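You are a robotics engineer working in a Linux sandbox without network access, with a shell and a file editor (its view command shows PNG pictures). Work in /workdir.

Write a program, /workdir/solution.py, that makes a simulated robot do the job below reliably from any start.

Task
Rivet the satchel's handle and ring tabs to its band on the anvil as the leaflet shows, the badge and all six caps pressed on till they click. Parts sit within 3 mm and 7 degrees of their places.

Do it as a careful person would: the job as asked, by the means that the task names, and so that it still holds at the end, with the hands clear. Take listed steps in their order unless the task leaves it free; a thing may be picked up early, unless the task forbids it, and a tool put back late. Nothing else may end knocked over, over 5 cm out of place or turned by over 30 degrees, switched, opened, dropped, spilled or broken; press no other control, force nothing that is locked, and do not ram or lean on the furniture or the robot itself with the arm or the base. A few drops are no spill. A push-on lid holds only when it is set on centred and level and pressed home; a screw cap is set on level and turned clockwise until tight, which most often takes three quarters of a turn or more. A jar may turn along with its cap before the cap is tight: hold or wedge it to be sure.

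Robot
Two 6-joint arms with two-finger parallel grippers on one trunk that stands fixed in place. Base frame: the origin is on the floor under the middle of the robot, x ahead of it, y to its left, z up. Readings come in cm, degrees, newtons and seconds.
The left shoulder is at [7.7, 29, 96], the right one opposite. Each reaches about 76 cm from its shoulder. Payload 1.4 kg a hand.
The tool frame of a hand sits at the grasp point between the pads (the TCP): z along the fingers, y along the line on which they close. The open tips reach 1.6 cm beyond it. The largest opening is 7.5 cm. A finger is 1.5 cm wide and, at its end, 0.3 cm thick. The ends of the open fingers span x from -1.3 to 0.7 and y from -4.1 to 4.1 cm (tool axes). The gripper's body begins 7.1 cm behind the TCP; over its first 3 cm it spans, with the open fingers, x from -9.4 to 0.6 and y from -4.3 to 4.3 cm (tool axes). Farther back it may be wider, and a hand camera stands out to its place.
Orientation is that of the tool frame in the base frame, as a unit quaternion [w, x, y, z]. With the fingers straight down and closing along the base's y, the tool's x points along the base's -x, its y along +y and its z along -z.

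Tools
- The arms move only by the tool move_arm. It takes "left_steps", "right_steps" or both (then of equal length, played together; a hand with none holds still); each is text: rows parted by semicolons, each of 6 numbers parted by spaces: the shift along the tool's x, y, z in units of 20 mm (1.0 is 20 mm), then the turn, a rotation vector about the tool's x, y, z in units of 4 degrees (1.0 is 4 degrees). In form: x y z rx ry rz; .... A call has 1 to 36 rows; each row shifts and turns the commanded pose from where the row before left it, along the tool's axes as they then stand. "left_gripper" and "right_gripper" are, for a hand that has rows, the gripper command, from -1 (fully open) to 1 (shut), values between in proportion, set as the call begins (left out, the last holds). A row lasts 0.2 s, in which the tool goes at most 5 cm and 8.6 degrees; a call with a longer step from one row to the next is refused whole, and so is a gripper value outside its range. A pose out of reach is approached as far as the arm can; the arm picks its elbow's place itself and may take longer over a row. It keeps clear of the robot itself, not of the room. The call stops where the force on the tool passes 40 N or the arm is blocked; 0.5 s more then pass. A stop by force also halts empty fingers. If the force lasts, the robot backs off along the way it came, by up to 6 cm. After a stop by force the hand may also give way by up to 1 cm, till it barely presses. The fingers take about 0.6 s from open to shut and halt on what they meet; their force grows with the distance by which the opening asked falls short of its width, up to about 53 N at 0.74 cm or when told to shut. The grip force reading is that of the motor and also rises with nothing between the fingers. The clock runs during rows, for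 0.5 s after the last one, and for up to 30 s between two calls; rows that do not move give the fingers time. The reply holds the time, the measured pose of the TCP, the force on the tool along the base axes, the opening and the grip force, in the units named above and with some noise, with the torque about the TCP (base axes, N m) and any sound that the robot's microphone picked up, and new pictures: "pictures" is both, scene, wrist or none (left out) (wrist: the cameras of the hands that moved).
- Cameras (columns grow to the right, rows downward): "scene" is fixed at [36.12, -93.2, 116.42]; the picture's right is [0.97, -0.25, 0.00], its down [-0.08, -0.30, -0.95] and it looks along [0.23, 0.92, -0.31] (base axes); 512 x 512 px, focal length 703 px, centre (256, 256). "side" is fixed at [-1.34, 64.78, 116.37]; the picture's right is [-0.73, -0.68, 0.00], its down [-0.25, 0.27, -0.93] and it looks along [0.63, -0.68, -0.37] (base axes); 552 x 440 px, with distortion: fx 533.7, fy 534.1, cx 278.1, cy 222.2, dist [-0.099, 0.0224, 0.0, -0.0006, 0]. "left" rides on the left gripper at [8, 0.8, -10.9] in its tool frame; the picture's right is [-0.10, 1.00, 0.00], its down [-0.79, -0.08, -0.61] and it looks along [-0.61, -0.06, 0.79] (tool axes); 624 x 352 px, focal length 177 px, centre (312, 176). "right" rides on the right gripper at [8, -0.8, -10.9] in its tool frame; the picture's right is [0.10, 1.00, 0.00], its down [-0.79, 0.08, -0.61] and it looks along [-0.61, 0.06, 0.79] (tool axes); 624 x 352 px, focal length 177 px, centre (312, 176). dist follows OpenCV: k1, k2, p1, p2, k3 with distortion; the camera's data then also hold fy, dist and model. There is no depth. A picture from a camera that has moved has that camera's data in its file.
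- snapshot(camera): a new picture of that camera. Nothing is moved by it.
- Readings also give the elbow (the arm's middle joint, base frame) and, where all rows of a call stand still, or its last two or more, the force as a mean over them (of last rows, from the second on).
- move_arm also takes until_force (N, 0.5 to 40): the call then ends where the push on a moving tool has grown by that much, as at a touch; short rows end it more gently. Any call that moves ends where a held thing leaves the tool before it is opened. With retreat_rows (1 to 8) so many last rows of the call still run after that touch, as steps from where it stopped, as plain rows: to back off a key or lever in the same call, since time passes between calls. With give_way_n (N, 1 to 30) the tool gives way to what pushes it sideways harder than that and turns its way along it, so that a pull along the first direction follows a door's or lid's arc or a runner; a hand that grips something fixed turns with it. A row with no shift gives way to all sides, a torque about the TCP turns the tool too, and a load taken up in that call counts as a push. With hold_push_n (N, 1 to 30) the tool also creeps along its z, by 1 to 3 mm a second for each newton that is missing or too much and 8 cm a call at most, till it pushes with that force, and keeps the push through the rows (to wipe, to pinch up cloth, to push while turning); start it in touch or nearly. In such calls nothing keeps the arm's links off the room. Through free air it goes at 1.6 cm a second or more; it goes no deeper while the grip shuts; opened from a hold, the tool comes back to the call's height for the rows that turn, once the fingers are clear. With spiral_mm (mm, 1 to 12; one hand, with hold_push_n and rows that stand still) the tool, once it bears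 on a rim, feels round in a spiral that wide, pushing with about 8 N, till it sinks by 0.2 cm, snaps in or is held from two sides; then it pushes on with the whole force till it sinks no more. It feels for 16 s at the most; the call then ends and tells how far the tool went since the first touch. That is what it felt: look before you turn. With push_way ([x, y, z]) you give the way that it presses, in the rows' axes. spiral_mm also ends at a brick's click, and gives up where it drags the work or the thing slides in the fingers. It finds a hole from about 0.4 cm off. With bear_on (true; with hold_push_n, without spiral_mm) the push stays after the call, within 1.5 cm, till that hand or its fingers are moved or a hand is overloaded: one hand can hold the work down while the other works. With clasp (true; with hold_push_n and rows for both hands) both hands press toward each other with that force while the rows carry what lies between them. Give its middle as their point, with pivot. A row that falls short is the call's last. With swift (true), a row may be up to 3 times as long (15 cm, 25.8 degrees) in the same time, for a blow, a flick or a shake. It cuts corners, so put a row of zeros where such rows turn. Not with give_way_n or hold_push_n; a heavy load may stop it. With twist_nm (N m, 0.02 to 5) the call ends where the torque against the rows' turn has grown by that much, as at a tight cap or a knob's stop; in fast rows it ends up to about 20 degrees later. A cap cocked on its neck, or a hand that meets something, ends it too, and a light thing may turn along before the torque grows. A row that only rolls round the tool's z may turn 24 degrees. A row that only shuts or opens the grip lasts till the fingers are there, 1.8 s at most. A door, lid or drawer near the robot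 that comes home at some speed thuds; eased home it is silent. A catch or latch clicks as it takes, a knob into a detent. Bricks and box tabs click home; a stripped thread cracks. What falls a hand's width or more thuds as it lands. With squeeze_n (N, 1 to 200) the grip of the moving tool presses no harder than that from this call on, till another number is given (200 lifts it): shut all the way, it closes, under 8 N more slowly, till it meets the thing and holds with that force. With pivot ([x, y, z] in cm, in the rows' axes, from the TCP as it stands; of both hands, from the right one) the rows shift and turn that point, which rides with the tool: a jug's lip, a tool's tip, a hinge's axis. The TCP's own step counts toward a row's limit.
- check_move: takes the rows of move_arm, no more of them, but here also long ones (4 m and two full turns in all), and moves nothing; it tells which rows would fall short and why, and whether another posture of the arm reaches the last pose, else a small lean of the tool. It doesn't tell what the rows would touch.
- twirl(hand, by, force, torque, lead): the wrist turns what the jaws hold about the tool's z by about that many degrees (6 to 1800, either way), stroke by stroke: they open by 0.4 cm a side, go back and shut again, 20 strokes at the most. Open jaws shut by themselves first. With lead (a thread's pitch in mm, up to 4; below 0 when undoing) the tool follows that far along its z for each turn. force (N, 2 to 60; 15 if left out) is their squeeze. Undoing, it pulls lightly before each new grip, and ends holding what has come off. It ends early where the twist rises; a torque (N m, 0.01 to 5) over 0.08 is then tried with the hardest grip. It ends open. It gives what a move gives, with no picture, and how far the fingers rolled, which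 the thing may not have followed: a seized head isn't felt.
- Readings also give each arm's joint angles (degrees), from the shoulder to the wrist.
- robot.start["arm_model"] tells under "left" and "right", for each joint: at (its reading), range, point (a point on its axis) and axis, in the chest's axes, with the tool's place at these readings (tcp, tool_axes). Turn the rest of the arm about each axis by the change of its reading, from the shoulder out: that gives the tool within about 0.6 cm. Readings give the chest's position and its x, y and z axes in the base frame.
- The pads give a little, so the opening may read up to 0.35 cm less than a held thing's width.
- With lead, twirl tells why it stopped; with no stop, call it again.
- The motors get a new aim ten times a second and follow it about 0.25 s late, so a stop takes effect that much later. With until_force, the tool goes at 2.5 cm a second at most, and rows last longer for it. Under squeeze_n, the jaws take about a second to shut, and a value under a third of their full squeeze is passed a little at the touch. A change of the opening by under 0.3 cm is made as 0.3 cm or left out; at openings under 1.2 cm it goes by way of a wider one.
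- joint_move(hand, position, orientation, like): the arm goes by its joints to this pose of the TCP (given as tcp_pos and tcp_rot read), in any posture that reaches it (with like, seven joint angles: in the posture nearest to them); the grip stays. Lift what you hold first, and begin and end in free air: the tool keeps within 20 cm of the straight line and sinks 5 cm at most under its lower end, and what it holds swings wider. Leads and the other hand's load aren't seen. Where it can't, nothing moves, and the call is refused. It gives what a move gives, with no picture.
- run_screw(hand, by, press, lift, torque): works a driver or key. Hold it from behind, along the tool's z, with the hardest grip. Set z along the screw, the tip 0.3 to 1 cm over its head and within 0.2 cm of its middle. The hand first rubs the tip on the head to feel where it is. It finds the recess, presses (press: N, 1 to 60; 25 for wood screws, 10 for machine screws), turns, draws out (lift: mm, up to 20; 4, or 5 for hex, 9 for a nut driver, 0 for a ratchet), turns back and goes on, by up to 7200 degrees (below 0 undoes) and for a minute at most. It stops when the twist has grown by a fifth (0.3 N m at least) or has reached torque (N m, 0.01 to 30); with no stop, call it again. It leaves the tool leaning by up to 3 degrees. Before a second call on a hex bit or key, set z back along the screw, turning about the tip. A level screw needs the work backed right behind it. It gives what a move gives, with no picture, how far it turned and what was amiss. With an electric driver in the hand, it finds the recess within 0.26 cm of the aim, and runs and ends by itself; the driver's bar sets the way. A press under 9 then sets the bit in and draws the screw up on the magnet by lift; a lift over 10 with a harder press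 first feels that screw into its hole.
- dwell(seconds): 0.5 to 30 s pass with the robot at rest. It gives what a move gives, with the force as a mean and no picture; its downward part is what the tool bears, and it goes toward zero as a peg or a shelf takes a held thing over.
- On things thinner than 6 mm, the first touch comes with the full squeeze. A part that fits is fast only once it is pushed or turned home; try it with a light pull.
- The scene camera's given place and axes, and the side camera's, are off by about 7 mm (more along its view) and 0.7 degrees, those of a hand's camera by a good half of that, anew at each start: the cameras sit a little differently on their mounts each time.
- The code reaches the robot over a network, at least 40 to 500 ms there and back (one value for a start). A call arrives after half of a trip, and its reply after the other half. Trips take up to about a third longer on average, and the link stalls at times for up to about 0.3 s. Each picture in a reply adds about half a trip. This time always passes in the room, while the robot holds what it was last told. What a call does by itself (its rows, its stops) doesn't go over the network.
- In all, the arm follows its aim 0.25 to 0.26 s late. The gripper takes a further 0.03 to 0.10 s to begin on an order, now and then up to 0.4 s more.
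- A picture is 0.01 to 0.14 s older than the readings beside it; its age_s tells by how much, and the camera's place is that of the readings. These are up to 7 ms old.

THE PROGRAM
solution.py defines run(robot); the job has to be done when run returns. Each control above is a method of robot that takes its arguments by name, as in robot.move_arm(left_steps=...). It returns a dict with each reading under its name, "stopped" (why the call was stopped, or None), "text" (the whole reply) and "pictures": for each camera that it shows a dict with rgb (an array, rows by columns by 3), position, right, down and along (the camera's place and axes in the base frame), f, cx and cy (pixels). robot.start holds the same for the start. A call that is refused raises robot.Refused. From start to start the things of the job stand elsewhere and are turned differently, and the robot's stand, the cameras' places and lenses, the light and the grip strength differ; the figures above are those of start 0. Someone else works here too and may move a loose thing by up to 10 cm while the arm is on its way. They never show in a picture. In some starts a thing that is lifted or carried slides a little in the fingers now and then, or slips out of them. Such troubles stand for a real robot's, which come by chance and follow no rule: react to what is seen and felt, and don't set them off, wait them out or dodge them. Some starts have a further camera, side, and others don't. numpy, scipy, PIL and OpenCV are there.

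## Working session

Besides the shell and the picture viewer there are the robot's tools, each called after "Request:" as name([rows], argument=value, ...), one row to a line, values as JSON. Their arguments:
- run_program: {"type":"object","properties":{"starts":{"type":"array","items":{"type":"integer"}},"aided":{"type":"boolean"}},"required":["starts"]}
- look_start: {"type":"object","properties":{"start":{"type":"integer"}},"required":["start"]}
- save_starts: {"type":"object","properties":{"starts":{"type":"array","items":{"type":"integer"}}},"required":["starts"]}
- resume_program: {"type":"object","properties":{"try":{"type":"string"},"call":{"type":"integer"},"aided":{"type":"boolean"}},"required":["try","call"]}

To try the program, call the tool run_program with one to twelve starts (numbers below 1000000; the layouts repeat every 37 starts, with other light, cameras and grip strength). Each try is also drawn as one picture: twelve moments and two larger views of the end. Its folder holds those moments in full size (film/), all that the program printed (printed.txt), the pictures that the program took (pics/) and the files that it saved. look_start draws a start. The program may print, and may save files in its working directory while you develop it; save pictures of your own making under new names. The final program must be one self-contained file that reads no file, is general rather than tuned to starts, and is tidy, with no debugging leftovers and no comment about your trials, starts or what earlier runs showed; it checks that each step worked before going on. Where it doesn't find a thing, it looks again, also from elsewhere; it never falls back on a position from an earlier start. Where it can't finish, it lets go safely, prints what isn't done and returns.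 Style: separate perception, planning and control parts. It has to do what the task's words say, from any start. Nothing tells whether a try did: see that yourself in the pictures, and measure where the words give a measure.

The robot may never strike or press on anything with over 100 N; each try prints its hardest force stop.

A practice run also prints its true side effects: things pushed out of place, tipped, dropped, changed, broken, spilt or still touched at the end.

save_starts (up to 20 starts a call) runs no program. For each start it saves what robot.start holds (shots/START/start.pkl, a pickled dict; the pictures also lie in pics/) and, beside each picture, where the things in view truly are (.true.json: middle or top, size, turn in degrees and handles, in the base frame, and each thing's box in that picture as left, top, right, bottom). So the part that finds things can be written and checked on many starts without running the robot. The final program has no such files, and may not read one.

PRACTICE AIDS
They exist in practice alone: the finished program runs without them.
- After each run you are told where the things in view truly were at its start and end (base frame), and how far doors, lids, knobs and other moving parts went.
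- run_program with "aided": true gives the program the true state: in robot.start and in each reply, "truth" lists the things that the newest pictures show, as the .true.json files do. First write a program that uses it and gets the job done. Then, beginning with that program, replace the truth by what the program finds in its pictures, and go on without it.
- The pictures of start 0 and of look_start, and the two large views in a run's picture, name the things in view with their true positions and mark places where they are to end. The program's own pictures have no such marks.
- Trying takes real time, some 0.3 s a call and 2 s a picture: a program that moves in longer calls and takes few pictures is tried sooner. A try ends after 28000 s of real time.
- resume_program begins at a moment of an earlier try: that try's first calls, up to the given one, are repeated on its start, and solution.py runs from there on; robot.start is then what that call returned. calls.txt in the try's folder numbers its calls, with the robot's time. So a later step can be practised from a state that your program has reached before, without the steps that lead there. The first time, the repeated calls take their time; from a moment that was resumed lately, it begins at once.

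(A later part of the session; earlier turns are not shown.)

```bash
cd /workdir && cat src/23_find.py src/24_scene.py src/25_scene.py src/26_survey.py
```

```text
def ramp(values, low, high):
    return np.clip((values - low) / (high - low), 0, 1)


# How much colours, given by their channels, look like a material, from 0 to 1.
MATERIALS = {
    "light": lambda c: ramp(c("grey"), 0, 1.1),
    "gold": lambda c: ramp(c("gold"), 0.08, 0.3),
    "brown": lambda c: ramp(c("gold"), -0.04, -0.15) * ramp(c("grey"), 0.75, 0.55) * ramp(c("red"), 0.03, 0.1),
    "orange": lambda c: ramp(c("red"), 0.16, 0.22) * ramp(c("grey"), 0.45, 0.65),
    "wood": lambda c: ramp(abs(c("red") - 0.13), 0.1, 0.04) * ramp(c("gold"), -0.15, -0.05),
    "green": lambda c: ramp(c("red"), 0.0, -0.12) * ramp(c("gold"), 0.05, 0.2),
    "grey": lambda c: ramp(abs(c("red")), 0.07, 0.03) * ramp(c("grey"), 0.5, 0.75),
}


class Plan:
    """Looks down on the table: the views are laid out on a level of the bench, in cells of a fixed size."""

    def __init__(self, views, bench, screens=(), cell=0.2, low=(-27, -38), high=(30, 54)):
        self.views, self.bench, self.screens, self.cell, self.mosaics = views, bench, screens, cell, {}
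        self.grid = np.stack(np.meshgrid(*(np.arange(a, b, cell) for a, b in zip(low, high))), -1)

    def mosaic(self, material, height):
        """How much each cell looks like the material. Near views count most, and those hardly in
        which a screen may hide the cell."""
        if (material, height) not in self.mosaics:
            points = apply(self.bench, np.dstack([self.grid, np.full(self.grid.shape[:2], height)]))
            total = weights = 0
            for view in self.views:
                pixels, trust = view.project(points), np.full_like(view.clear, 30)
                for body in self.screens:
                    for piece in body.shape.solids:
                        fill(trust, view.project(apply(body.pose, piece.corners)))
                weight = sample(view.clear * trust, pixels, cv2.INTER_NEAREST) * norm(points - view.camera[:3, 3]) ** -3.0
                total = total + weight * MATERIALS[material](functools.partial(channel, view.values("rgb", pixels)))
                weights = weights + weight
            self.mosaics[material, height] = (total / np.maximum(weights, 1e-9)).astype(np.float32)
        return self.mosaics[material, height]

    def kernel(self, yaw, inside, reach):
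        """A patch turned by yaw that averages over the cells where inside(along, across) holds."""
        ticks = np.arange(-int(reach / self.cell), int(reach / self.cell) + 1) * self.cell
        turned = (ticks + 1j * ticks[:, None]) * np.exp(-1j * np.radians(yaw))
        patch = inside(turned.real, turned.imag).astype(np.float32)
        return patch / patch.sum()

    def search(self, shape, level, count, known, stands=()):
        """The best (score, pose) pairs for a shape on this level, beside the known bodies and over the stands."""
        terms, yaws, reach = PATTERNS[shape]
        best, best_yaws = -np.inf, 0
        for yaw in yaws:
            scores = sum(weight * cv2.filter2D(self.mosaic(material, level + height), -1, self.kernel(yaw, inside, reach),
                                               borderType=cv2.BORDER_REPLICATE) for weight, material, height, inside in terms)
            best, best_yaws = np.maximum(best, scores), np.where(scores > best, yaw, best_yaws)
        taken = np.zeros(self.grid.shape[:2], np.uint8)
        for body in known:
            for piece in body.shape.solids:
                corners = apply(inverse(self.bench) @ body.pose, piece.corners)
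                fill(taken, (corners[:, :2] - self.grid[0, 0]) / self.cell)
        best, found = best - cv2.dilate(taken, np.ones((9, 9))), []
        for stand in stands:
            best -= norm(self.grid - apply(inverse(self.bench), stand.place)[:2]) > stand.shape.radius
        for _ in range(count):
            cell = np.unravel_index(best.argmax(), best.shape)
            found.append((best[cell], self.bench @ pose((*self.grid[cell], level), best_yaws[cell] * Z)))
            best[norm(self.grid - self.grid[cell]) < 2.5] = -np.inf
        return found


def box(half_length, half_width, x=0.0, y=0.0):
    return lambda along, across: (abs(along - x) < half_length) & (abs(across - y) < half_width)


def rim(inner, outer):
    return lambda along, across: box(*outer)(along, across) & ~box(*inner)(along, across)


def mirrored(inside):
    return lambda along, across: inside(abs(along), abs(across))


def round_posts(inner, outer):
    def inside(along, across):
        distance = np.hypot(abs(along[..., None] - POST_PLACES).min(-1), across)
        return (inner <= distance) & (distance < outer)
    return inside


# What each kind of thing looks like from above: its terms, each a weight, a material, a height
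# and a region; the yaws at which it may stand; and how far the terms reach.
PATTERNS = {
    ANVIL: ([(1, "light", 2.6, box(13.5, 0.9)), (-2, "light", 0.8, rim((14.2, 1.3), (15, 2.9))),
             (1, "light", 0.8, rim((15.3, 3.3), (16.3, 4.3)))], np.arange(20, 161, 2), 17),
    BLOCK: ([(1, "wood", 1.2, box(5.8, 7.8)), (-1, "wood", 1.2, rim((6.3, 8.3), (8, 10)))], np.arange(0, 180, 3), 13),
    BAND: ([(1, "orange", 0.3, box(14, 1.8)), (-1, "orange", 0.3, rim((14.4, 2.2), (15.6, 3.2)))],
           np.arange(-90, 90, 2), 16),
    STRIP: ([(-1, "light", 0.15, round_posts(0, 0.25)), (1, "light", 0.15, round_posts(0.45, 1.0)),
             (0.4, "grey", 0.15, box(13, 1.2)), (-0.3, "grey", 0.15, mirrored(box(8, 0.3, 0, 1.9)))],
            np.arange(-90, 90, 1.5), 14),
    HANDLE: ([(0.7, "brown", 0.3, mirrored(box(2.2, 1.0, 8.2))), (0.3, "brown", 4.6, box(2, 0.6)),
              (-0.7, "brown", 0.3, mirrored(lambda a, b: (a > 7) & rim((10.9, 1.5), (11.8, 2.4))(a, b)))],
             np.arange(0, 180, 3), 12.5),
    TAB: ([(0.6, "brown", 0.3, box(0.9, 0.9, 0.1)), (0.3, "gold", 2.7, box(0.2, 0.7, 1.6)),
           (0.3, "gold", 1.4, lambda a, b: box(0.2, 0.2, 1.6, 1.35)(a, abs(b))),
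           (-0.6, "brown", 0.3, lambda a, b: (a < 0.8) & rim((1.2, 1.3), (1.8, 1.9))(a, b))], np.arange(0, 360, 10), 2.7),
    BADGE: ([(0.5, "green", 0.75, box(0.55, 0.25)), (0.5, "gold", 0.6, mirrored(box(0.3, 0.35, 1.4))),
             (-0.5, "gold", 0.6, rim((2.1, 1.1), (2.5, 1.7)))], np.arange(0, 180, 7.5), 3.1),
}


def refine(body, views, blockers=(), reaches=(3, 2, 1.5)):
    """Fits the body's pose to its outlines; returns the share of them that was found in place."""
    for reach in reaches:
        sightings = [trace(view, body, reach, blockers) for view in views]
        adjust(sightings, [body], tolerance=reach / 2.5)
    return match_of(sightings)


def refine_from(starts, body, views, blockers, spread, enough=0.75):
    """Fits the body's pose from each of the starts until one matches well; keeps the best."""
    best = (-1, None)
    for start in starts:
        body.pose = start
        body.expect(spread)
        best = max(best, (refine(body, views, blockers, (4, 3, 2, 1.5, 1.5)), body.pose), key=lambda pair: pair[0])
        if best[0] > enough:
            break
    body.pose = best[1]
    return best[0]


def likely_poses(body, views, blockers, poses, axes, count=3):
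    """Yields those of the poses, each shifted by up to 1.2 cm along two axes, that suit the views best."""
    shifts = np.array(list(itertools.product(np.arange(-12, 13) / 10, repeat=2))) @ axes
    scores, shown = np.zeros((2, len(poses), len(shifts)))
    for view in views:
        placed = outer_frame(view, body)
        inward = inverse(view.camera) @ placed @ inverse(body.pose)
        offsets = shifts @ inward[:3, :3].T
        for look, points, _, normals in outline_samples(view, body, blockers, spacing=2 + body.shape.radius / 4):
            steps = normals * np.maximum(0.06 * view.scale(apply(placed, points)), 1)[:, None]
            for k, each in enumerate(poses):
                pixels = view.pixels(apply(inward @ each, points) + offsets[:, None])
                inside, outside = view.values(look[0], pixels - steps), view.values(look[0], pixels + steps)
                clear = sample(view.clear, pixels, cv2.INTER_NEAREST)
                scores[k] += np.sum(np.sqrt(ramp(contrast(look, inside, outside), 0.02, 0.3)) * clear, 1)
                shown[k] += clear.sum(1)
    scores = scores / np.maximum(shown, 0.7 * shown.max() + 1) - 0.03 * norm(shifts)
    for _ in range(count):
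        k, j = np.unravel_index(scores.argmax(), scores.shape)
        scores[max(k - 2, 0):k + 3, norm(shifts - shifts[j]) < 0.35] = -np.inf
        yield shifted(poses[k], shifts[j])


def refit(body, match_at, poses, axes, views, blockers, doubt):
    """Fits the body's pose from where it was, or from a likely pose if that matches better by
    more than the doubt; returns the match."""
    start = body.pose
    fits = [(match_at(start), body.pose)]
    if fits[0][0] < 1 - doubt:
        body.pose = start
        fits += [(match_at(each), body.pose) for each in list(likely_poses(body, views[:2], blockers, poses, axes))]
    match, body.pose = max(fits, key=lambda fit: fit[0] + doubt * (fit is fits[0]))
    body.fits = [round(float(f[0]), 2) for f in fits]  #D
    return match


def refind(body, views, blockers):
    """Fits the pose of a standing part anew, also if it has been nudged; returns how well that matches."""
    spins = body.shape in ROUND and tilt_of(body.pose) % 140 < 40
    sweep = 0 if spins else min(50 / body.shape.radius, 20)

    def match_at(start):
        body.pose = start
        body.expect((0.15, 0.15, 0.02, 0, 0, sweep / 6))
        match = refine(body, views, blockers, (4, 3, 2, 1.5))
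        return min(match, 0.2 + least_match([trace(view, body, 1.5, blockers) for view in views], body))

    poses = [nudged(body.pose, np.r_[0 * Z, turn * Z]) for turn in np.unique(np.linspace(-sweep, sweep, 15))]
    return refit(body, match_at, poses, np.array([X, Y]), views, blockers, 0.1)


def track(body, view, blockers):
    """Fits the pose of a held part, also if it has slid between the fingers; returns how well that matches."""
    def match_at(start):
        body.pose = start
        body.expect((0.1, 0.03, 0.06, 1, 2, 0) if body.shape in ROUND else (0.1, 0.03, 0.08, 0.5, 0.7, 0.5))
        return refine(body, [view], blockers, (3, 2, 1.5))

    pivot = pose((0.2, 0, FINGER_END - 0.5))
    turns = np.linspace(-1, 1, 21) * min(130 / body.shape.radius, 30) * (body.shape not in ROUND)
    poses = [pivot @ pose(turn=turn * Y) @ inverse(pivot) @ body.pose for turn in np.unique(turns)]
    return refit(body, match_at, poses, np.array([X, Z]), [view], blockers, 0.3 if body.shape.radius < 2.2 else 0.08)


def best_views(views, place, blockers, count, radius=0.55):
    """The views that show most of a small thing at this place, and largest."""
    probes = place + radius * np.array([X, -X, Y, -Y, Z, 0 * Z])
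    merits = [np.mean(view.shows(probes) & ~hidden(view, probes, blockers)) ** 3 * view.scale(place)
              if view.shows(place) else 0 for view in views]
    return [views[i] for i in np.argsort(merits)[::-1][:count] if merits[i] > 0.3 * max(merits)]


def gold_match(body, views):
    """How well a gold body's silhouette explains the gold round it, from 1 down."""
    misfit = total = 1e-6
    bores = []
    for view in views:
        middle = apply(body.pose, body.shape.middle)
        half = int(1.25 * view.scale(middle) * norm(view.rays(view.project(middle))) + 3)
        corner = np.round(view.project(middle)) - half
        drawn = np.zeros((8 * half, 8 * half), np.uint8)
        for piece in body.shape.solids:
            fill(drawn, (view.project(apply(body.pose, piece.corners)) - corner + 0.5) * 4 - 0.5, 255)
        drawn = cv2.resize(drawn.astype(np.float32) / 255, None, None, 0.25, 0.25, cv2.INTER_AREA)
        drawn = cv2.GaussianBlur(drawn, (0, 0), 0.8)
        pixels = np.dstack(np.meshgrid(*[np.arange(2 * half)] * 2)) + corner
        usable = sample(view.clear, pixels) * (cv2.dilate(drawn, np.ones((5, 5))) > 0.02)
        gold = np.clip((view.values("gold", pixels) - 0.05) / 0.38, 0, 1)
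        misfit, total = misfit + np.sum(usable * (gold - drawn) ** 2), total + np.sum(usable * drawn ** 2)
        if body.shape is CAP and unit(view.camera[:3, 3] - body.place) @ body.pose[:3, 2] < -0.4:
            face = apply(body.pose, np.vstack([prism(circle(0.44), 0), prism(circle(0.06), 0)]))
            ring, bore = view.values("grey", view.project(face)).reshape(2, -1).mean(1)
            bores.append(0.4 * ((ring - bore) / max(ring, 0.1) - 0.12))
    return 1 - misfit / total + np.sum(bores) / len(views)


# Each way that a post or cap can rest: the turn of its axis from upright, the height of its
# origin, and the point of its axis that looks like its middle.
RESTS = [(POST, 0, 0.0, 0.45), (POST, 106, 0.53, 0.5), (CAP, 0, 0.0, 0.45), (CAP, 90, 0.6, 0.45),
         (CAP, 180, 0.95, 0.45)]


def identify(place, level, views, blockers, rests=RESTS):
    """The post or cap, resting on this level, that best explains the gold at this place."""
    best = (-np.inf, None)
    for shape, tilt, height, middle in rests:
        options = []
        for yaw in np.arange(0, 360, 22.5) if tilt % 180 else [0]:
            guess = pose(turn=yaw * Z) @ pose(turn=tilt * Y)
            guess[:3, 3] = *(place - middle * guess[:3, 2])[:2], level + height
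            options.append(Body(shape, guess, (1, 1, 0.03, 0, 0, 20 * (tilt % 180 > 0))))
        body = max(options, key=lambda option: gold_match(option, views))
        refine(body, views, blockers, (2, 1.5, 1.5))
        best = max(best, (gold_match(body, views) - 0.015 * (tilt > 0), body), key=lambda pair: pair[0])
    return best


def reidentify(body, views, blockers):
    """What a post or cap turns out to be in these views, and how well that explains them."""
    level = apply(body.pose, body.shape.corners)[:, 2].min()
    return identify(triangulate(views, np.r_[apply(body.pose, 0.45 * Z)[:2], level + 0.45]), level, views, blockers)


def level_at(place, supports):
    """The height of the top of whatever lies under this place."""
    level = TABLE
    for body in supports:
        inward = inverse(body.pose)
        for piece in body.shape.solids:
            start, end = apply(inward, [(*place[:2], TABLE + 10), (*place[:2], TABLE)])
            level = max(level, TABLE + 10 * (1 - piece.crossed(start, end[None], 0)[0]))
    return TABLE + ANVIL_PLATE if abs(level - TABLE - 0.58) < 0.05 else level


def find_rivets(views, supports, blockers, known):
    """The posts and caps that the views show besides the known ones, the surest first."""
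    spots = [(view, pixel) for view in views for pixel in gold_spots(view)]
    spots.sort(key=lambda spot: -spot[0].scale(spot[0].on_level(spot[1], TABLE)))
    found, tried = {}, [apply(body.pose, body.shape.middle) for body in known]
    for view, pixel in spots:
        if any(norm(view.project(place) - pixel) < 0.7 * view.scale(place) for place in tried):
            continue
        best = (0.17, None, None, None)
        for height in np.arange(0, 3.6, 0.4):
            level = level_at(view.on_level(pixel, TABLE + height + 0.45), supports)
            if abs(level - TABLE - height) < 0.21:
                place = view.on_level(pixel, level + 0.45)
                seeing = best_views(views, place, blockers, 6)
                golds = [other.values("gold", other.project(place)) for other in seeing]
                if len(seeing) > 1 and np.percentile(golds, 30) > best[0]:
                    best = (np.percentile(golds, 30), place, level, seeing)
        _, place, level, seeing = best
        if place is not None:
            place = triangulate(seeing, place)
            tried.append(place)
            score, body = identify(place, level, seeing, blockers)
            if score > 0.6 and all(norm(body.place - other.place) > 0.7 for other in (*found, *known)):
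                found[body] = score
    print('rivets', [(b.shape.name, b.place.round(1), round(tilt_of(b.pose)), round(float(q), 2)) for b, q in found.items()])  #D
    return sorted(found, key=found.get, reverse=True)


def triangulate(views, place):
    """Moves a place on its level to the middle of the gold that the views show round it."""
    ticks = np.linspace(-0.8, 0.8, 17)
    around = np.dstack([*np.meshgrid(ticks, ticks), np.zeros((17, 17))]).reshape(-1, 3)
    for _ in range(2):
        gold = np.mean([np.clip(view.values("gold", view.project(place + around)), 0, 0.4)
                        for view in views], 0)
        weight = np.maximum(gold - 0.5 * gold.max(), 0) + 1e-9
        place = place + weight @ around / weight.sum()
    return place




def fit_fingers(eye, views):
    """Finds where the fingers are in the camera's axes, from their dark outlines."""
    fingers = Body(None, np.eye(4), [0.4] * 3 + [0.25] * 3)
    fingers.holder = eye
    for reach in (10, 6, 3, 2, 1.5):
        sightings = []
        for view in views:
            view.clear = np.ones_like(view.clear)
            fingers.shape = Shape("fingers", [Piece(solid, DARK) for solid in finger_solids(view.opening)[:4]])
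            sightings.append(trace(view, fingers, reach))
            sightings[-1].noise = np.where(sightings[-1].points[:, 2] > -3, sightings[-1].noise, np.inf)
        adjust(sightings, [fingers], tolerance=reach / 2.5)
    eye.grip = eye.grip @ fingers.pose
    for view in views:
        view.update()
        view.balance()


class Scene:
    """What is known to be where: fixtures, loose parts, and the parts already in their places."""

    def __init__(self):
        self.anvil = None
        self.fixtures, self.loose, self.placed = [], [], []
        self.hints = []  # places where a missing part may be

    @property
    def bench(self):
        """The frame of the table: under the anvil's middle, x away from the front edge, y along the anvil."""
        return self.anvil.pose @ pose(turn=-90 * Z)

    def bodies(self, *excepted):
        return [body for body in self.fixtures + self.loose + self.placed if body not in excepted]

    def standing(self, *excepted):
        return [body for body in self.bodies(*excepted) if body.holder is None]

    def supports(self):
        """The things on which a small part may lie."""
        return [self.anvil] + [body for body in self.standing() if body.shape in (BLOCK, RACK, STRIP, BAND)]

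    def top(self):
        return max(apply(body.pose, body.shape.corners)[:, 2].max() for body in self.standing())

    def count(self, *shapes):
        return sum(body.shape in shapes for body in self.loose + self.placed)

    def forget(self, body):
        for bodies in (self.loose, self.placed):
            if body in bodies:
                bodies.remove(body)

    def on_anvil(self, along=0.0, height=0.0, yaw=0.0):
        return self.anvil.pose @ pose((along, 0, ANVIL_TOP + height), yaw * Z)


class Watch:
    """The views of one approach, fitted together with everything that they show."""

    def __init__(self, scene, unsure=()):
        self.scene, self.views, self.sightings = scene, [], []
        self.free = scene.standing(scene.anvil, *unsure)
        for body in self.free:
            body.expect((0.12, 0.12, 0, 0, 0, 0 if body.shape in ROUND else 0.4))

    def add(self, view):
        blockers = self.scene.bodies()
        shown = [self.scene.anvil] + [
            body for body in self.free if body.holder is None and (
                body.shape.radius > 5 or view.shows(body.place) and view.scale(body.place) > 5.5)]
        self.views.append(view)
        for reach in (3, 2, 1.5):
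            fresh = [trace(view, body, reach, blockers) for body in shown]
            fresh = [s for s in fresh if np.isfinite(s.noise).sum() > max(0.4 * len(s.points), 2)]
            shown = [sighting.body for sighting in fresh]
            seen = [body for body in self.free if any(s.body is body for s in self.sightings + fresh)]
            adjust(self.sightings + fresh, seen, self.views, tolerance=reach / 2.5)
        self.sightings += fresh
        for body in seen:
            if body not in self.scene.placed:
                body.pose = body.guess
        return view


FLAT = (1, 1, 0, 0, 0, 4)  # the spread of a thing that stands on a known level

# How many there are of each of the larger parts, and the levels on which to look for them.
LARGE_PARTS = {BAND: (1, (RACK_TOP, 0)), STRIP: (1, (RACK_TOP, 0)), HANDLE: (1, (0,)),
               BADGE: (1, (STAND_TOP, 0)), TAB: (2, (0, BLOCK_TOP))}
HOLDERS = {BAND: RACK, STRIP: RACK, BADGE: STAND, TAB: BLOCK}

# The least sum of pattern score and outline match at which a thing counts as found.
MERITS = {ANVIL: 1.0, BLOCK: 1.2, BAND: 1.3, STRIP: 1.1, HANDLE: 1.0, BADGE: 1.3, TAB: 1.1}


def find_large(plan, shape, levels, scene):
    """The thing of this shape that the plan shows best, besides the known ones; None if there is none."""
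    known = [body for body in scene.loose + scene.placed if body.holder is None]
    stands = [body for body in scene.fixtures if body.shape is HOLDERS.get(shape)]
    for level in levels:
        merits = {}
        for score, guess in plan.search(shape, level, 3, known, stands * (level > 0)):
            if score > 0.2:
                body = Body(shape, guess, FLAT)
                merits[body] = score + refine(body, plan.views, scene.bodies(), (4, 3, 2))
        print('  cand', shape.name, level, [(b.place[:2].round(), round(float(m), 2)) for b, m in merits.items()])  #D
        if merits and max(merits.values()) > MERITS[shape]:
            return max(merits, key=merits.get)
        scene.hints += [body.place for body in merits if merits[body] > MERITS[shape] - 0.15]
    return None


def find_stand(body, views, scene):
    """Adds the rack or stand on which a part was found, if it is not known yet."""
    shape, height, sides = {BADGE: (STAND, STAND_TOP, [0]), BAND: (RACK, RACK_TOP, [-3.25, 3.25])}[body.shape]
    if body.place[2] > TABLE + 1 and all(other.shape is not shape for other in scene.fixtures):
        stands = [Body(shape, body.pose @ pose((0, side, -height)), FLAT) for side in sides]
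        scene.fixtures.append(max(stands, key=lambda stand: refine(stand, views, scene.bodies(), (4, 3, 2))))


def find_missing_parts(scene, plan):
    for shape, (count, levels) in LARGE_PARTS.items():
        for _ in range(count - scene.count(shape)):
            for body in filter(None, [find_large(plan, shape, levels, scene)]):
                scene.loose.append(body)
                if shape in (BADGE, BAND):
                    find_stand(body, plan.views, scene)


def find_missing_rivets(scene, views):
    missing = 2 * len(POST_PLACES) - scene.count(*ROUND)
    if missing > 0:
        known = [body for body in scene.standing() if body.shape in ROUND]
        blockers = [body for body in scene.standing() if body.shape not in ROUND]
        scene.loose += find_rivets(views, scene.supports(), blockers, known)[:missing]


def calibrate_on(bodies, views, blockers, reaches, marks=(), spots=()):
    """Fits the eyes' errors, the views and the bodies together."""
    eyes = list({view.eye: 0 for view in views})
    for reach in reaches:
        outlines = [trace(view, body, reach, blockers, noise=1) for view in views for body in bodies
                    if body.shape.radius > 5 or view.shows(body.place) and view.scale(body.place) > 6]
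        adjust([*spots, *outlines], [*bodies, *marks], views, eyes, tolerance=reach / 3)


def read_scene(views):
    """Calibrates the eyes on the views of a first survey, and finds the larger things on the table."""
    scene = Scene()
    for eye in {view.eye: 0 for view in views}:
        fit_fingers(eye, [view for view in views if view.eye is eye])
    marks, spots = calibrate_on_spots(views)
    scene.anvil = find_large(Plan(views, pose(TABLE * Z), (), 0.25, (22, -36), (76, 42)), ANVIL, [0], scene)
    if scene.anvil is None:
        raise Trouble("the anvil is not to be seen")
    scene.fixtures.append(scene.anvil)
    for view in views:
        view.eye.bench = scene.bench
        view.balance()
    calibrate_on([scene.anvil], views, [], (3, 2, 1.5), marks, spots)
    plan = Plan(views, scene.bench, [scene.anvil])
    scene.fixtures += filter(None, [find_large(plan, BLOCK, [0], scene)])
    find_missing_parts(scene, plan)
    calibrate_on([body for body in scene.bodies() if body.shape.radius > 5 and body.shape is not RACK],
                 views, scene.bodies(), (2, 1.5), marks, spots)
    for body in scene.loose:
        refine(body, views, scene.bodies(), (2, 1.5))
    return scene


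def recalibrate(scene, views):
    """Improves the eyes' errors with everything that has been found since the first survey."""
    bodies = [body for body in scene.bodies() if body.shape not in (RACK, STAND) and tilt_of(body.pose) < 5]
    for body in bodies:
        body.expect((1, 1, 0, 0, 0, 0 if body.shape in ROUND else 4))
    calibrate_on(bodies, views, scene.bodies(), (2, 1.5))


def is_gone(body, views, scene):
    """Whether the views show that a loose part is not where it is thought to be."""
    middle, others = apply(body.pose, body.shape.middle), scene.standing(body)
    seeing = [view for view in best_views(views, middle, others, 4) if view.scale(middle) > 6]
    if not seeing:
        return False
    if body.shape in ROUND:
        return reidentify(body, seeing, others)[0] < 0.45
    return refind(body, seeing, others) < 0.5


def take_stock(scene, views):
    """Forgets the loose parts that the views show to be gone, and looks for all that are missing."""
    scene.hints = []
    if not views:
        return
    print('gone', [(b.shape.name, b.place) for b in scene.loose if is_gone(b, views, scene)])  #D
    scene.loose = [body for body in scene.loose if not is_gone(body, views, scene)]
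    find_missing_parts(scene, Plan(views, scene.bench, [scene.anvil, *scene.placed]))
    find_missing_rivets(scene, views)


# How far a part that was put in its place may be from there: across, up and tilted.
LEEWAY = {POST: (0.25, 0.3, 7), CAP: (0.25, 0.2, 14), BADGE: (0.16, 0.2, 12), TAB: (0.25, 0.25, 6),
          STRIP: (0.3, 0.3, 5), BAND: (0.3, 0.3, 5), HANDLE: (0.3, 0.3, 5)}
YAW_LEEWAY = 4.5


def measure(body, home, views, blockers):
    """Fits the pose of a part that should be at home; tells whether it is there at all."""
    tilt = {POST: 15, CAP: 10, BADGE: 10, TAB: 5}.get(body.shape, 3)
    spread = (0.3, 0.3, 0.1 if body.shape is POST else 0.3, tilt, tilt, 0 if body.shape in ROUND else tilt)
    match = refine_from([shifted(home, height * Z) for height in (0, 0.5, 1.0)], body, views, blockers, spread, 0.6)
    body.match = match  #D
    return match > 0.4


def sits_well(body, home, ends):
    """Whether a part is near enough to its home, also at these ends of it."""
    across, up, tilt = LEEWAY[body.shape]
    misses = apply(body.pose, ends) - apply(home, ends)
    return (norm(misses[:, :2]).max() < across and misses[:, 2].max() < up and tilt_of(body.pose) < tilt
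            and (body.shape in ROUND or abs(twist_between(home, body.pose)[5]) < YAW_LEEWAY))


def measure_level(body, home, views, blockers):
    """Fits the pose of a part that is known to have the height and tilt of its home; returns the match."""
    body.pose = levelled(body.pose, home)
    body.expect((0.2, 0.2, 0, 0, 0, 0 if body.shape in ROUND else 2))
    return refine(body, views, blockers, (2, 1.5))
```

```bash
cd /workdir && cat src/30_plan.py src/40_arm.py
```

```text
# =============================================================================================
# Planning
# =============================================================================================

TIP_CORNERS = np.array([-0.52, 0.7])  # the x of the two corners of a finger's tip
LOOKING = 5.0  # the opening of a hand that only looks
ALL_ROUND = range(0, 360, 15)

# The places from which the right hand surveys the table, each with its yaw, tilt and lean; the
# left hand takes their mirror images.
TOUR = [((30, -20, 96), 20, 0, 0), ((40, -10, 92), 10, 0, 0), ((48, -13, 89), 20, 14, 0), ((42, -10, 87), 70, 5, 0),
        ((43, -28, 88), 75, 5, 0), ((36, -18, 90), 30, 0, 24), ((36, -16, 89), 20, 0, -24), ((38, -17, 88), -45, 0, 0),
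        ((26, -12, 88), 0, -8, 0), ((28, -30, 88), -10, 0, 0)]
PARKED = ((24, -42, 98), -20, 0, 0)


def station(eye, place, yaw, tilt, lean):
    """A pose that is given for the right hand, for this eye's hand."""
    side = eye.kinematics.sign
    return pointing(np.multiply(place, (1, side, 1)), yaw * side, tilt, lean * side)


class Slot:
    """The place of one part: along the anvil, above its top, and the slots on whose parts it is
    centred. The badge and the caps stand proud of their places until they are pressed."""

    def __init__(self, shape, along, height, yaws, anchors=()):
        self.shape, self.along, self.yaws, self.anchors = shape, along, yaws, anchors
        self.proud = {BADGE: 0.14, CAP: 0.15}.get(shape, 0)
        self.height = height + self.proud
        self.ends = np.outer((-1, 1), X) * {STRIP: 12.1, BAND: 12.1, HANDLE: 9.6, BADGE: 1.1}.get(shape, 0)
        self.part, self.done = None, False

    def __str__(self):
        return "the %s at %.1f cm from the anvil's middle" % (self.shape.name, self.along)

    def goals(self, scene):
        return [scene.on_anvil(self.along, self.height, yaw) for yaw in self.yaws]

    def home(self, scene, near):
        """The goal that is turned most like a given pose, centred on the anchors as they stand."""
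        goal = max(self.goals(scene), key=lambda goal: goal[:3, 0] @ near[:3, 0])
        if not self.anchors:
            return goal
        offsets = np.array([slot.part.place - scene.on_anvil(slot.along)[:3, 3] for slot in self.anchors])
        levers = np.array([slot.along - self.along for slot in self.anchors])
        turn = np.degrees(levers @ offsets @ scene.anvil.pose[:3, 1] / max(levers @ levers, 1))
        return nudged(goal, np.r_[offsets.mean(0)[:2], 0, 0, 0, turn])


def leaflet_steps():
    """The slots in the order of the leaflet; those of one list are checked together."""
    posts = [Slot(POST, along, -DIMPLE_DEPTH, ALL_ROUND) for along in POST_PLACES]
    on_band = STRIP_THICKNESS + BAND_THICKNESS
    band = Slot(BAND, 0, STRIP_THICKNESS, (0, 180), posts)
    singles = [Slot(STRIP, 0, 0, (0, 180), posts), band, Slot(BADGE, 0, on_band, (0, 180), [band]),
               Slot(TAB, POST_PLACES[5], on_band, [0], posts[5:]), Slot(TAB, POST_PLACES[0], on_band, [180], posts[:1]),
               Slot(HANDLE, 0, on_band, (0, 180), posts[1:5]),
               *(Slot(CAP, post.along, on_band + FOOT_THICKNESS, ALL_ROUND, [post]) for post in posts[::-1])]
    return [posts[:2:-1], posts[:3], *([slot] for slot in singles)]


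class Grasp:
    """A pose of the fingers on a part, the width that they hold, and how far they open for it."""

    def __init__(self, fingers, width, opening, cost=0.0):
        self.fingers, self.width, self.opening, self.cost = fingers, width, opening, cost
        self.point_in_part = apply(fingers, FINGER_END * Z)


def pinch(point, yaw, tilt, pad_x, pad_height=0.0, lean=0.0):
    """The pose of fingers that have this point of their pads at the given point."""
    return pointing(point, yaw, tilt, lean) @ pose((-pad_x, 0, pad_height - FINGER_END))


def corner_drop(pad_x, tilt):
    """How far the lowest corner of tilted fingertips is below this point of their ends."""
    return np.max((TIP_CORNERS - pad_x) * np.sin(np.radians(tilt)))


def pinch_down_to(level, along, yaw, tilt, lean=0.0, pad_x=None):
    """The pose of fingers whose lowest corner is on this level, beside the given x."""
    pad_x = np.interp(tilt, (-15, 5), (0.0, 0.35)) if pad_x is None else pad_x
    return pinch((along, 0, level + corner_drop(pad_x, tilt)), yaw, tilt, pad_x, 0, lean)


def tilt_cost(tilt):
    return ((tilt - 5) / 30) ** 2 + max(tilt - 45, -20 - tilt, 0) / 3


@functools.cache
def grasps_of(shape):
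    """The ways to hold a part for putting it in its place."""
    tilts = np.r_[-34, -30:51:5, 53]
    if shape is POST:
        return [Grasp(pinch_down_to(level, 0, yaw, tilt), 0.36, 1.8, cost + tilt_cost(tilt))
                for yaw in ALL_ROUND for tilt in tilts for level, cost in ((0.62, 0), (1.0, 5))]
    if shape is CAP:
        return ([Grasp(pinch_down_to(0.14, 0, yaw, tilt), 1.14, 2.3, tilt_cost(tilt))
                 for yaw in ALL_ROUND for tilt in tilts]
                + [Grasp(pinch_down_to(0.1, 0, yaw, tilt, 0, pad_x), 1.14, 1.9, 3 + tilt_cost(tilt))
                   for yaw in ALL_ROUND for tilt, pad_x in ((20, -0.4), (30, -0.15), (40, 0.05))])
    if shape in (STRIP, BAND):
        width = np.ptp(shape.corners[:, 1])
        return [Grasp(pinch_down_to(-0.45 - 0.03 * abs(lean), along, yaw, tilt, lean), width, width + 1.4,
                      tilt_cost(tilt) + (along / 5) ** 2 + abs(lean) / 2)
                for yaw in (0, 180) for tilt in tilts[4:-1] for along in np.arange(-11, 11.1) for lean in (0, -7, 7, -14, 14)]
    if shape is HANDLE:
        return [Grasp(pinch((0, 0, 4.46), yaw, tilt, 0, 0.9, lean), 1.72, 3.6, tilt_cost(tilt) + (lean / 20) ** 2)
                for yaw in (0, 180) for tilt in tilts for lean in np.arange(-60, 61, 7.5)]
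    if shape is TAB:
        return ([Grasp(pinch((RING, 0, 1.7), yaw, tilt, 0.1), 0.34, 1.8, tilt_cost(tilt))
                 for yaw in (-90, 90) for tilt in tilts]
                + [Grasp(pinch_down_to(0.45, RING, yaw, tilt), 3.0, 4.4, 1 + tilt_cost(tilt))
                   for yaw in (0, 180) for tilt in tilts])
    return [Grasp(pinch_down_to(0.08, 0, yaw, tilt), width, width + 1.4, cost + tilt_cost(tilt))
            for yaws, width, cost in (((0, 180), 1.76, 0), ((-90, 90), 3.92, 3)) for yaw in yaws for tilt in tilts]


def fallen_grasps(body, turns=(-90, 90)):
    """The ways to hold a fallen post or cap by its head; unless other turns are given, across the
    head, for turning it about its y axis."""
    middle = apply(body.pose, (0, 0, POST_HEAD / 2 if body.shape is POST else 0.42))
    rise = middle[2] - max(apply(body.pose, body.shape.corners)[:, 2].min(), TABLE) - 0.12
    grasps = []
    for yaw, tilt in itertools.product(heading(body.pose[:3, 1]) + np.array(turns), range(-27, 52, 6)):
        pad_x = np.interp(tilt, (-27, 45), (0.05, 0.3))
        pad_height = (rise - corner_drop(pad_x, tilt)) / np.cos(np.radians(tilt))
        grasps.append(Grasp(inverse(body.pose) @ pinch(middle, yaw, tilt, pad_x, pad_height), 1.12, 2.4))
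    return grasps


@functools.cache
def pushes_on(shape):
    """The ways to set the fingertips on the top of a part."""
    top = shape.corners[:, 2].max() * Z
    return [Grasp(pinch(top, yaw, tilt, np.interp(tilt, (4, 16), (0.1, 0.6))), 0.3, 0.3, (tilt / 10) ** 2)
            for yaw in ALL_ROUND for tilt in range(0, 49, 4)]


def clearance(shape, placed, obstacles):
    """The least gap between a shape at a pose and the obstacles, up to 1.5 cm."""
    edges = apply(placed, shape.edges)
    gap = 1.5
    for body in obstacles:
        near = edges[norm(edges - apply(body.pose, body.shape.middle)) < body.shape.radius + 1.5]
        if len(near):
            gap = min(gap, body.shape.distance(apply(inverse(body.pose), near)),
                      shape.distance(apply(inverse(placed) @ body.pose, body.shape.edges)))
    return gap


class Transfer:
    """One carry of a part: the hand, its grasp, and the poses at which it takes and leaves the part."""

    def __init__(self, eye, grasp, start, goal, cost):
        self.eye, self.grasp, self.start, self.goal, self.cost = eye, grasp, start, goal, cost


class Planner:
    """Chooses hands, grasps, stopovers and viewpoints that suit the arms and keep clear of things."""

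    FRONT, BACK, LEFT = -20, 19, 34  # how far the table is free, in the frame of the bench

    def __init__(self, scene, eyes):
        self.scene, self.eyes = scene, eyes

    def strain(self, eye, fingers):
        """How awkward each of these poses is for the arm; infinite where it is out of reach."""
        kinematics = eye.kinematics
        cost = 0
        for rise in (0, 2.5):
            joints = kinematics.joints(shifted(fingers, rise * Z - eye.errors[16:])) - eye.errors[:6]
            room = kinematics.margins(joints) - [5, 5, 7, 4, 4, 4]
            tight = np.maximum(1 - room / [15, 15, 49, 15, 15, 15], 0) ** 2 @ [1, 1, 3.8, 1, 1, 1]
            folded = np.sum(np.maximum((joints[..., [0, 2]] - [60, 135]) / 12, 0) ** 2, -1)
            gap = kinematics.trunk_gap(shifted(fingers, rise * Z))
            near_trunk = 4 * np.maximum(1 - gap / 4, 0) ** 2
            cost = cost + np.where((room.min(-1) > 0) & (gap > 0.5), tight + folded + near_trunk, np.inf)
        corners = gripper(2.0).outermost
        fingers = inverse(self.scene.bench) @ fingers
        x, y, z = np.moveaxis(fingers[..., :3, :3] @ corners.T + fingers[..., :3, 3:], -2, 0)
        cost += 2 * np.maximum(x - self.BACK - 0.3 * z, 0).max(-1) + 0.2 * np.maximum(y - self.LEFT - z, 0).max(-1)
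        return np.where(np.all(z > np.interp(FINGER_END - corners[:, 2], (0, 6), (0.06, 0.45)), -1), cost, np.inf)

    def strains(self, eye, places, holds, place_costs=0):
        """The strain of each hold on a part at each of these poses."""
        strains = np.reshape([self.strain(eye, place @ holds) for place in places], (len(places), len(holds)))
        return strains + np.reshape(place_costs, (-1, 1))

    def transfers(self, start, goals, grasps, obstacles, goal_costs=0):
        """Yields the ways to carry a part from start to one of the goals, about the best first."""
        crowdings = {}

        def crowding(fingers, opening):
            key = opening, fingers.round(2).tobytes()
            if key not in crowdings:
                gap = min(clearance(gripper(round(opening, 1)), shifted(fingers, rise * Z), obstacles) for rise in (0, 1.2))
                crowdings[key] = 6 * max(1 - gap / 0.6, 0) ** 2 + 20 * (gap < 0.02) if gap > -0.15 else np.inf
            return crowdings[key]

        @functools.cache
        def blindness(eye, grasp):
            cameras = [shifted(start @ grasp.fingers @ inverse(eye.grip), rise * Z)[:3, 3] for rise in (1.2, 3)]
            spot = apply(start, [grasp.point_in_part])
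            return sum(3 * any(body.shape.hides(body.pose, camera, spot, 0.3)[0] for body in obstacles
                               if body.shape in (HANDLE, TAB, ANVIL, BADGE, BAND, STRIP)) for camera in cameras)

        options = []
        holds = np.array([grasp.fingers for grasp in grasps])
        for eye in self.eyes:
            costs = self.strain(eye, start @ holds) + [grasp.cost for grasp in grasps]
            usable = np.flatnonzero(np.isfinite(costs))
            costs = costs[usable] + self.strains(eye, goals, holds[usable], goal_costs)
            options += [(costs[k, j], eye, grasps[usable[j]], goals[k]) for k, j in np.argwhere(np.isfinite(costs))]
        options.sort(key=lambda option: option[0])
        waiting = []
        for cost, eye, grasp, goal in options:
            while waiting and waiting[-1].cost <= cost:
                yield waiting.pop()
            cost += crowding(start @ grasp.fingers, grasp.opening)
            if np.isfinite(cost):
                cost += crowding(goal @ grasp.fingers, grasp.width + 0.3) + blindness(eye, grasp)
            if np.isfinite(cost):
                waiting = sorted([*waiting, Transfer(eye, grasp, start, goal, cost)], key=lambda transfer: -transfer.cost)
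        yield from reversed(waiting)

    def prospects(self, starts, goals, grasps, goal_costs=0):
        """The cost of the best transfer from each of the starts, leaving obstacles aside."""
        holds = np.array([grasp.fingers for grasp in grasps])
        return np.min([(self.strains(eye, starts, holds) + [grasp.cost for grasp in grasps]
                        + self.strains(eye, goals, holds, goal_costs).min(0, initial=np.inf)).min(1)
                       for eye in self.eyes], 0)

    def free_spots(self, body, count=6):
        """Places on the bare table in front of the anvil, apart from each other, with the most room round them."""
        spots = apply(self.scene.bench, [(-x, y, 0) for x in range(6, 17, 2) for y in range(-18, 19, 2)])
        others = np.vstack([apply(other.pose, other.shape.edges) for other in self.scene.standing(body)])
        room = np.array([min(norm((others - spot)[:, :2]).min(), 6) for spot in spots]) - 0.01 * norm(spots - body.place)
        chosen = []
        for _ in range(count):
            chosen.append(spots[room.argmax()])
            room[norm(spots - chosen[-1]) < 7] = -np.inf
        return chosen

    def rests(self, body, tilts=(0,), drops=(0,)):
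        """Poses in which a part can be let go, and their costs: on the bare table or, for the long
        flat parts, across the block, where their ends can be taken again."""
        poses, costs = [], []
        blocks = [other for other in self.scene.fixtures if other.shape is BLOCK and body.shape in (STRIP, BAND)]
        others = self.scene.standing(body, *blocks)
        flats = ([block.pose @ pose((0, y, BLOCK_TOP), yaw * Z)
                  for block in blocks for y in (0, -4, 4) for yaw in (0, -15, 15, 180, 165, 195)]
                 or [pose(spot, yaw * Z) for spot in self.free_spots(body) for yaw in ALL_ROUND])
        for flat in flats:
            front = apply(inverse(self.scene.bench) @ flat, body.shape.corners)[:, 0].min()
            gap = clearance(body.shape, flat, others)
            if gap > 0.15 if blocks else gap > 1.0 and front > self.FRONT:
                for tilt, drop in itertools.product(tilts, drops):
                    turn = pose(turn=tilt * Y)
                    poses.append(flat @ shifted(turn, (drop - apply(turn, body.shape.corners)[:, 2].min()) * Z))
                    costs.append(((tilt - min(tilts)) / 18) ** 2 + 3 * drop)
        return poses, costs

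    def deliveries(self, body, goals):
        """Yields the ways to carry an upright part straight to one of the goals."""
        return self.transfers(body.pose, goals, grasps_of(body.shape), self.scene.standing(body))

    def stopovers(self, body, goals):
        """Yields the ways to carry a part to a place from which it gets to one of the goals more easily."""
        rests, _ = self.rests(body)
        grasps = grasps_of(body.shape)
        return self.transfers(body.pose, rests, grasps, self.scene.standing(body), self.prospects(rests, goals, grasps))

    def returns(self, body, start, grasps):
        """Yields the ways to put a part back where it came from, or else on the bare table."""
        rests, costs = self.rests(body)
        return self.transfers(start, [body.berth, *rests], grasps, self.scene.standing(body), [-3, *costs])

    def rightings(self, body):
        """Yields the ways to turn a fallen post or cap onto its base or, if it stands on its top,
        onto its side; after them the ways to lay it where that can be done."""
        tilt, obstacles = tilt_of(body.pose), self.scene.standing(body)
        rests, costs = self.rests(body, (96, 102, 108, 114) if tilt > 140 else (0, 12, 24, 34), (0.05, 0.2, 0.35))
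        spins = [Body(body.shape, body.pose @ pose(turn=spin * Z)) for spin in (range(0, 360, 30) if tilt > 170 else [0])]
        yield from heapq.merge(*(self.transfers(spun.pose, rests, fallen_grasps(spun), obstacles, costs) for spun in spins),
                               key=lambda transfer: transfer.cost)
        layings, _ = self.rests(body, [tilt], [0.05])
        grasps = fallen_grasps(body, (-90, 90, 0, 180) if body.shape is CAP else (-90, 90, -70, 70, -110, 110))
        prospects = self.prospects(layings, rests, fallen_grasps(body), costs)
        yield from self.transfers(body.pose, layings, grasps, obstacles, prospects)

    def in_the_way(self):
        """The loose parts that the band would cover or touch on the anvil."""
        inward = inverse(self.scene.anvil.pose)
        return [body for body in self.scene.loose if body.shape in (CAP, TAB)
                and np.all(abs(apply(inward @ body.pose, body.shape.edges))[:, :2] < (15.5, 3.0), 1).any()]

    def sweep_places(self):
        """Places from whose near views the whole table round the anvil is seen."""
        return [apply(self.scene.bench, (x, y, 0)) for x, y in (
            (-12, 22), (10, 22), (10, 8), (-12, 8), (-12, -8), (10, -8), (10, -24), (-12, -24))]

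    def lookout(self, place):
        """The point over a place at which to look so that the hand keeps above whatever may be there."""
        height = 1.5 if self.scene.count(HANDLE) else 5.5
        return np.r_[place[:2], max(TABLE + height, level_at(place, self.scene.supports()) + 0.5)]

    def view_poses(self, eye, place, apart_from, extra_cost):
        """Yields poses from which a camera sees a place closely, and from other sides than the given views."""
        poses = np.array([pointing(place + (4.6 - 0.02 * tilt + rise) * Z, yaw, tilt) @ pose(-beyond * np.array(
            [np.cos(np.radians(tilt)), 0, -np.sin(np.radians(tilt))]))
            for yaw in ALL_ROUND for tilt in range(-20, 61, 10) for beyond in (1.5, 3.5, 6) for rise in (0, 4)])
        cameras = poses @ inverse(eye.grip)
        sights = place - cameras[:, :3, 3]
        costs = extra_cost + self.strain(eye, poses) + (norm(sights) / 9) ** 2 + 4 * unit(sights)[:, 2] ** 2
        costs[dot(unit(sights), cameras[:, :3, 2]) < 0.82] = np.inf
        for view in apart_from:
            costs += 8 * np.maximum(unit(sights * [1, 1, 0]) @ unit((place - view.camera[:3, 3]) * [1, 1, 0]), 0) ** 2
        obstacles = self.scene.standing()
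        for k in np.argsort(costs):
            if np.isfinite(costs[k]) and clearance(gripper(LOOKING), poses[k], obstacles) > 1.2:
                yield costs[k], eye, poses[k]


# =============================================================================================
# Control
# =============================================================================================


class Arm:
    """Moves one arm. Targets are true poses of the fingers; the aim is what the motors are told."""

    COMPLIANCE = np.array([0.65, 0.65, 0.67, 4.9, 4.7, 4.7])  # degrees per N m
    BACKLASH = np.array([0.11, 0, 0, 0, 0, 0])  # of the joints that no weight holds to one side

    def __init__(self, robot, hand):
        self.robot, self.hand = robot, hand
        self.eye = Eye(hand, robot.start)
        self.kinematics = self.eye.kinematics
        self.drift = np.zeros(6)  # the slack of the joints in the latest picture
        self.joints = self.kinematics.joints(read_tool(robot.start, hand))
        self.snaps = 0
        self.note(robot.start)
        self.aim = self.kinematics.tool(self.joints)

    def note(self, reply):
        self.reply = reply
        motors = self.kinematics.joints(read_tool(reply, self.hand))
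        self.eye.lash = np.clip(self.joints - motors, -self.BACKLASH, self.BACKLASH)
        self.joints = motors + self.eye.lash
        self.opening = reply[self.hand + "_grip_width"]
        self.force = np.array(reply.get(self.hand + "_mean force", reply[self.hand + "_ft_force"]))
        self.snaps += any(line.startswith("heard") and ("snap" in line or "click" in line)
                          for line in reply.get("text", "").splitlines())

    @property
    def fingers(self):
        return self.eye.fingers(self.joints + self.drift)

    def command(self, target):
        """The aim at which an arm without friction would have its fingers at the target."""
        return self.kinematics.tool(self.eye.joints_for(target) - self.drift)

    def row(self, aim):
        """The row that takes the aim there, rounded as the robot rounds it."""
        step = inverse(self.aim) @ aim
        shift, turn = step[:3, 3].round(2), turn_of(step).round(2)
        if max(norm(shift), norm(turn)) < 0.025:
            return "0 0 0 0 0 0"
        self.aim = self.aim @ pose(shift, turn)
        return " ".join("%g" % value for value in np.r_[shift / 2, turn / 4])

    def play(self, aims, rest=2, opening=None, look=False, **options):
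        """Plays the aims, one a row, and rests for some rows; tells whether all were played."""
        aims = [*aims, *[aims[-1] if aims else self.aim] * rest]
        if opening is not None:
            options[self.hand + "_gripper"] = float(np.clip(1 - opening / 3.75, -1, 1))
        for first in range(0, len(aims), 36):
            if look and first + 36 >= len(aims):
                options["pictures"] = "wrist"
            start = self.aim
            options[self.hand + "_steps"] = ";".join(self.row(aim) for aim in aims[first:first + 36])
            try:
                self.note(self.robot.move_arm(**options))
            except self.robot.Refused as refusal:
                self.aim = start
                raise Trouble("a move was refused: %s" % refusal)
            if self.reply["stopped"] or "out of reach" in self.reply["text"]:
                self.follow()
                return False
        return True

    def follow(self, gain=1.0):
        """Counts the aim as being where the arm is, so that later moves make up for its lag."""
        self.aim = nudged(self.aim, gain * twist_between(self.aim, self.kinematics.tool(self.joints)))

    def line(self, start, end, pace=1.0):
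        """Aims that lead from start to end in a straight line; pace is in cm a row."""
        twist = twist_between(start, end)
        count = int(max(norm(twist[:3]) / pace, norm(twist[3:]) / 7.5)) + 1
        return [nudged(start, twist * (k + 1) / count) for k in range(count)]

    def raised(self, aim, floor, corners):
        """The aim lifted until these corners of the tool frame are above the floor, drawn in if
        that is out of reach, and kept off the trunk."""
        lowest = apply(self.eye.fingers(self.kinematics.joints(aim)), corners)[:, 2].min()
        aim = shifted(aim, max(floor - lowest, 0) * Z)
        inward = unit((self.kinematics.base - aim[:3, 3]) * [1, 1, 0])
        for _ in range(40):
            if self.kinematics.joints(aim)[2] < 30:
                aim = shifted(aim, 0.25 * inward)
            elif self.kinematics.trunk_gap(aim) < 2:
                aim = shifted(aim, (0.25, 0, 0.15))
            else:
                break
        return aim

    def route(self, start, end, floor, corners):
        """Aims that lead up, across with all joints turning evenly, and down."""
        twist = twist_between(start, end)
        if norm(twist[:2]) < 1.5 and norm(twist[3:]) < 8:
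            return self.line(start, end)
        first, last = self.kinematics.joints(start), self.kinematics.joints(end)
        count = int(max(norm(twist[:3]) / 3, norm(twist[3:]) / 6, abs(last - first).max() / 6)) + 2
        across = [self.raised(self.kinematics.tool(joints), floor, corners) for joints in np.linspace(first, last, count)]
        aims = self.line(start, across[0], 2.0) + across[:1]
        for aim in across[1:] + across[-1:]:
            aims += self.line(aims[-1], aim, 4.5)
        return aims + self.line(aims[-1], end, 1.5)

    def travel(self, target, floor, corners, **options):
        if not self.play(self.route(self.aim, self.command(target), floor, corners), **options):
            print('TRAVEL', said(self))  #D
            raise Trouble("the %s arm was stopped on its way" % self.hand)

    def can_travel(self, targets, floor, corners):
        """Whether the robot would let the arm travel to these targets, one after the other."""
        start, rows = self.aim, []
        for target in targets:
            aims = self.route(self.aim, self.command(target), floor, corners)
            rows += [self.row(aims[k]) for k in np.unique(np.linspace(0, len(aims) - 1, 14).round().astype(int))]
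        self.aim = start
        text = self.robot.check_move(**{self.hand + "_steps": ";".join(rows)})["text"]
        if "short" in text: print('  refused', self.hand, text[:150])  #D
        return "short" not in text

    def reach(self, target, gain=0.0, pace=0.5, **options):
        """Goes straight to the target, making up for this share of the present lag."""
        self.follow(gain)
        return self.play(self.line(self.aim, self.command(target), pace), **options)

    def settle(self, target, across, height=0.08, tries=8):
        """Shifts about until the fingertips are near their place at the target, or meet something;
        returns how far they are from there."""
        for attempt in range(tries + 1):
            error = apply(self.fingers, FINGER_END * Z) - apply(target, FINGER_END * Z)
            slack = 1 + 0.1 * attempt
            near = norm(error[:2]) < across * slack and abs(error[2]) < height * slack
            if near or attempt == tries or norm(self.force) > 7:
                return norm(error)
            self.reach(target, 0.5)

    def lift(self, height, **options):
        return self.play(self.line(self.aim, shifted(self.aim, height * Z), 0.5), **options)

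    def grip(self, opening, squeeze=200, **options):
        """Shuts or opens the fingers and gives them time."""
        self.play([], rest=8 if opening == 0 else 4, opening=opening, squeeze_n=squeeze, **options)

    def pushing(self, target, point, force):
        """The aim at which the fingers stay at the target while they push down on a point."""
        joints = self.eye.joints_for(target) - self.drift
        _, axes, pivots = self.kinematics.chain(joints)
        torques = np.cross(axes, point - self.eye.errors[16:] - pivots) @ (-0.01 * force * Z)
        return self.kinematics.tool(joints + self.COMPLIANCE * torques)

    def touch(self, target, point, force, clear=0.3, **options):
        """Hops onto the target and leans lightly on a point there. The aim hops much higher than
        the fingers do, as friction holds them back both ways. Tells whether that went smoothly."""
        top, above, down = (self.command(shifted(target, height * Z)) for height in (clear + 1.1, clear, 0))
        rise = shifted(self.aim, max(top[2, 3] - self.aim[2, 3], 0) * Z)
        return self.play([*self.line(self.aim, rise, 0.8), *self.line(rise, top, 0.5), *self.line(top, above, 0.6),
                          *self.line(above, down, 0.2), *self.line(down, self.pushing(target, point, force), 0.3)],
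                         **options)

    def press(self, target, point, force):
        """Leans on a point, pushes briefly with this force and eases off; tells whether it snapped."""
        snaps, aims = self.snaps, [self.aim]
        for each in (*np.arange(3, min(force, 20), 3), force, force, force / 2, force / 4, 2):
            aims += self.line(aims[-1], self.pushing(target, point, each), 3.5)
        self.play(aims[1:], squeeze_n=200)
        print('   press', force, self.fingers[:3, 3] - target[:3, 3], self.force, said(self))  #D
        return self.snaps > snaps

    def allow_for(self, error):
        """Makes later moves end less far by this twist, as far as it is level and small."""
        limits = np.array([0.2, 0.2, 0, 0, 0, 0.6])
        self.aim = nudged(self.aim, np.clip(error, -limits, limits))

    def view(self):
        if self.hand not in self.reply["pictures"]:
            self.play([], rest=1, look=True)
        return View(self.eye, self.reply)
```

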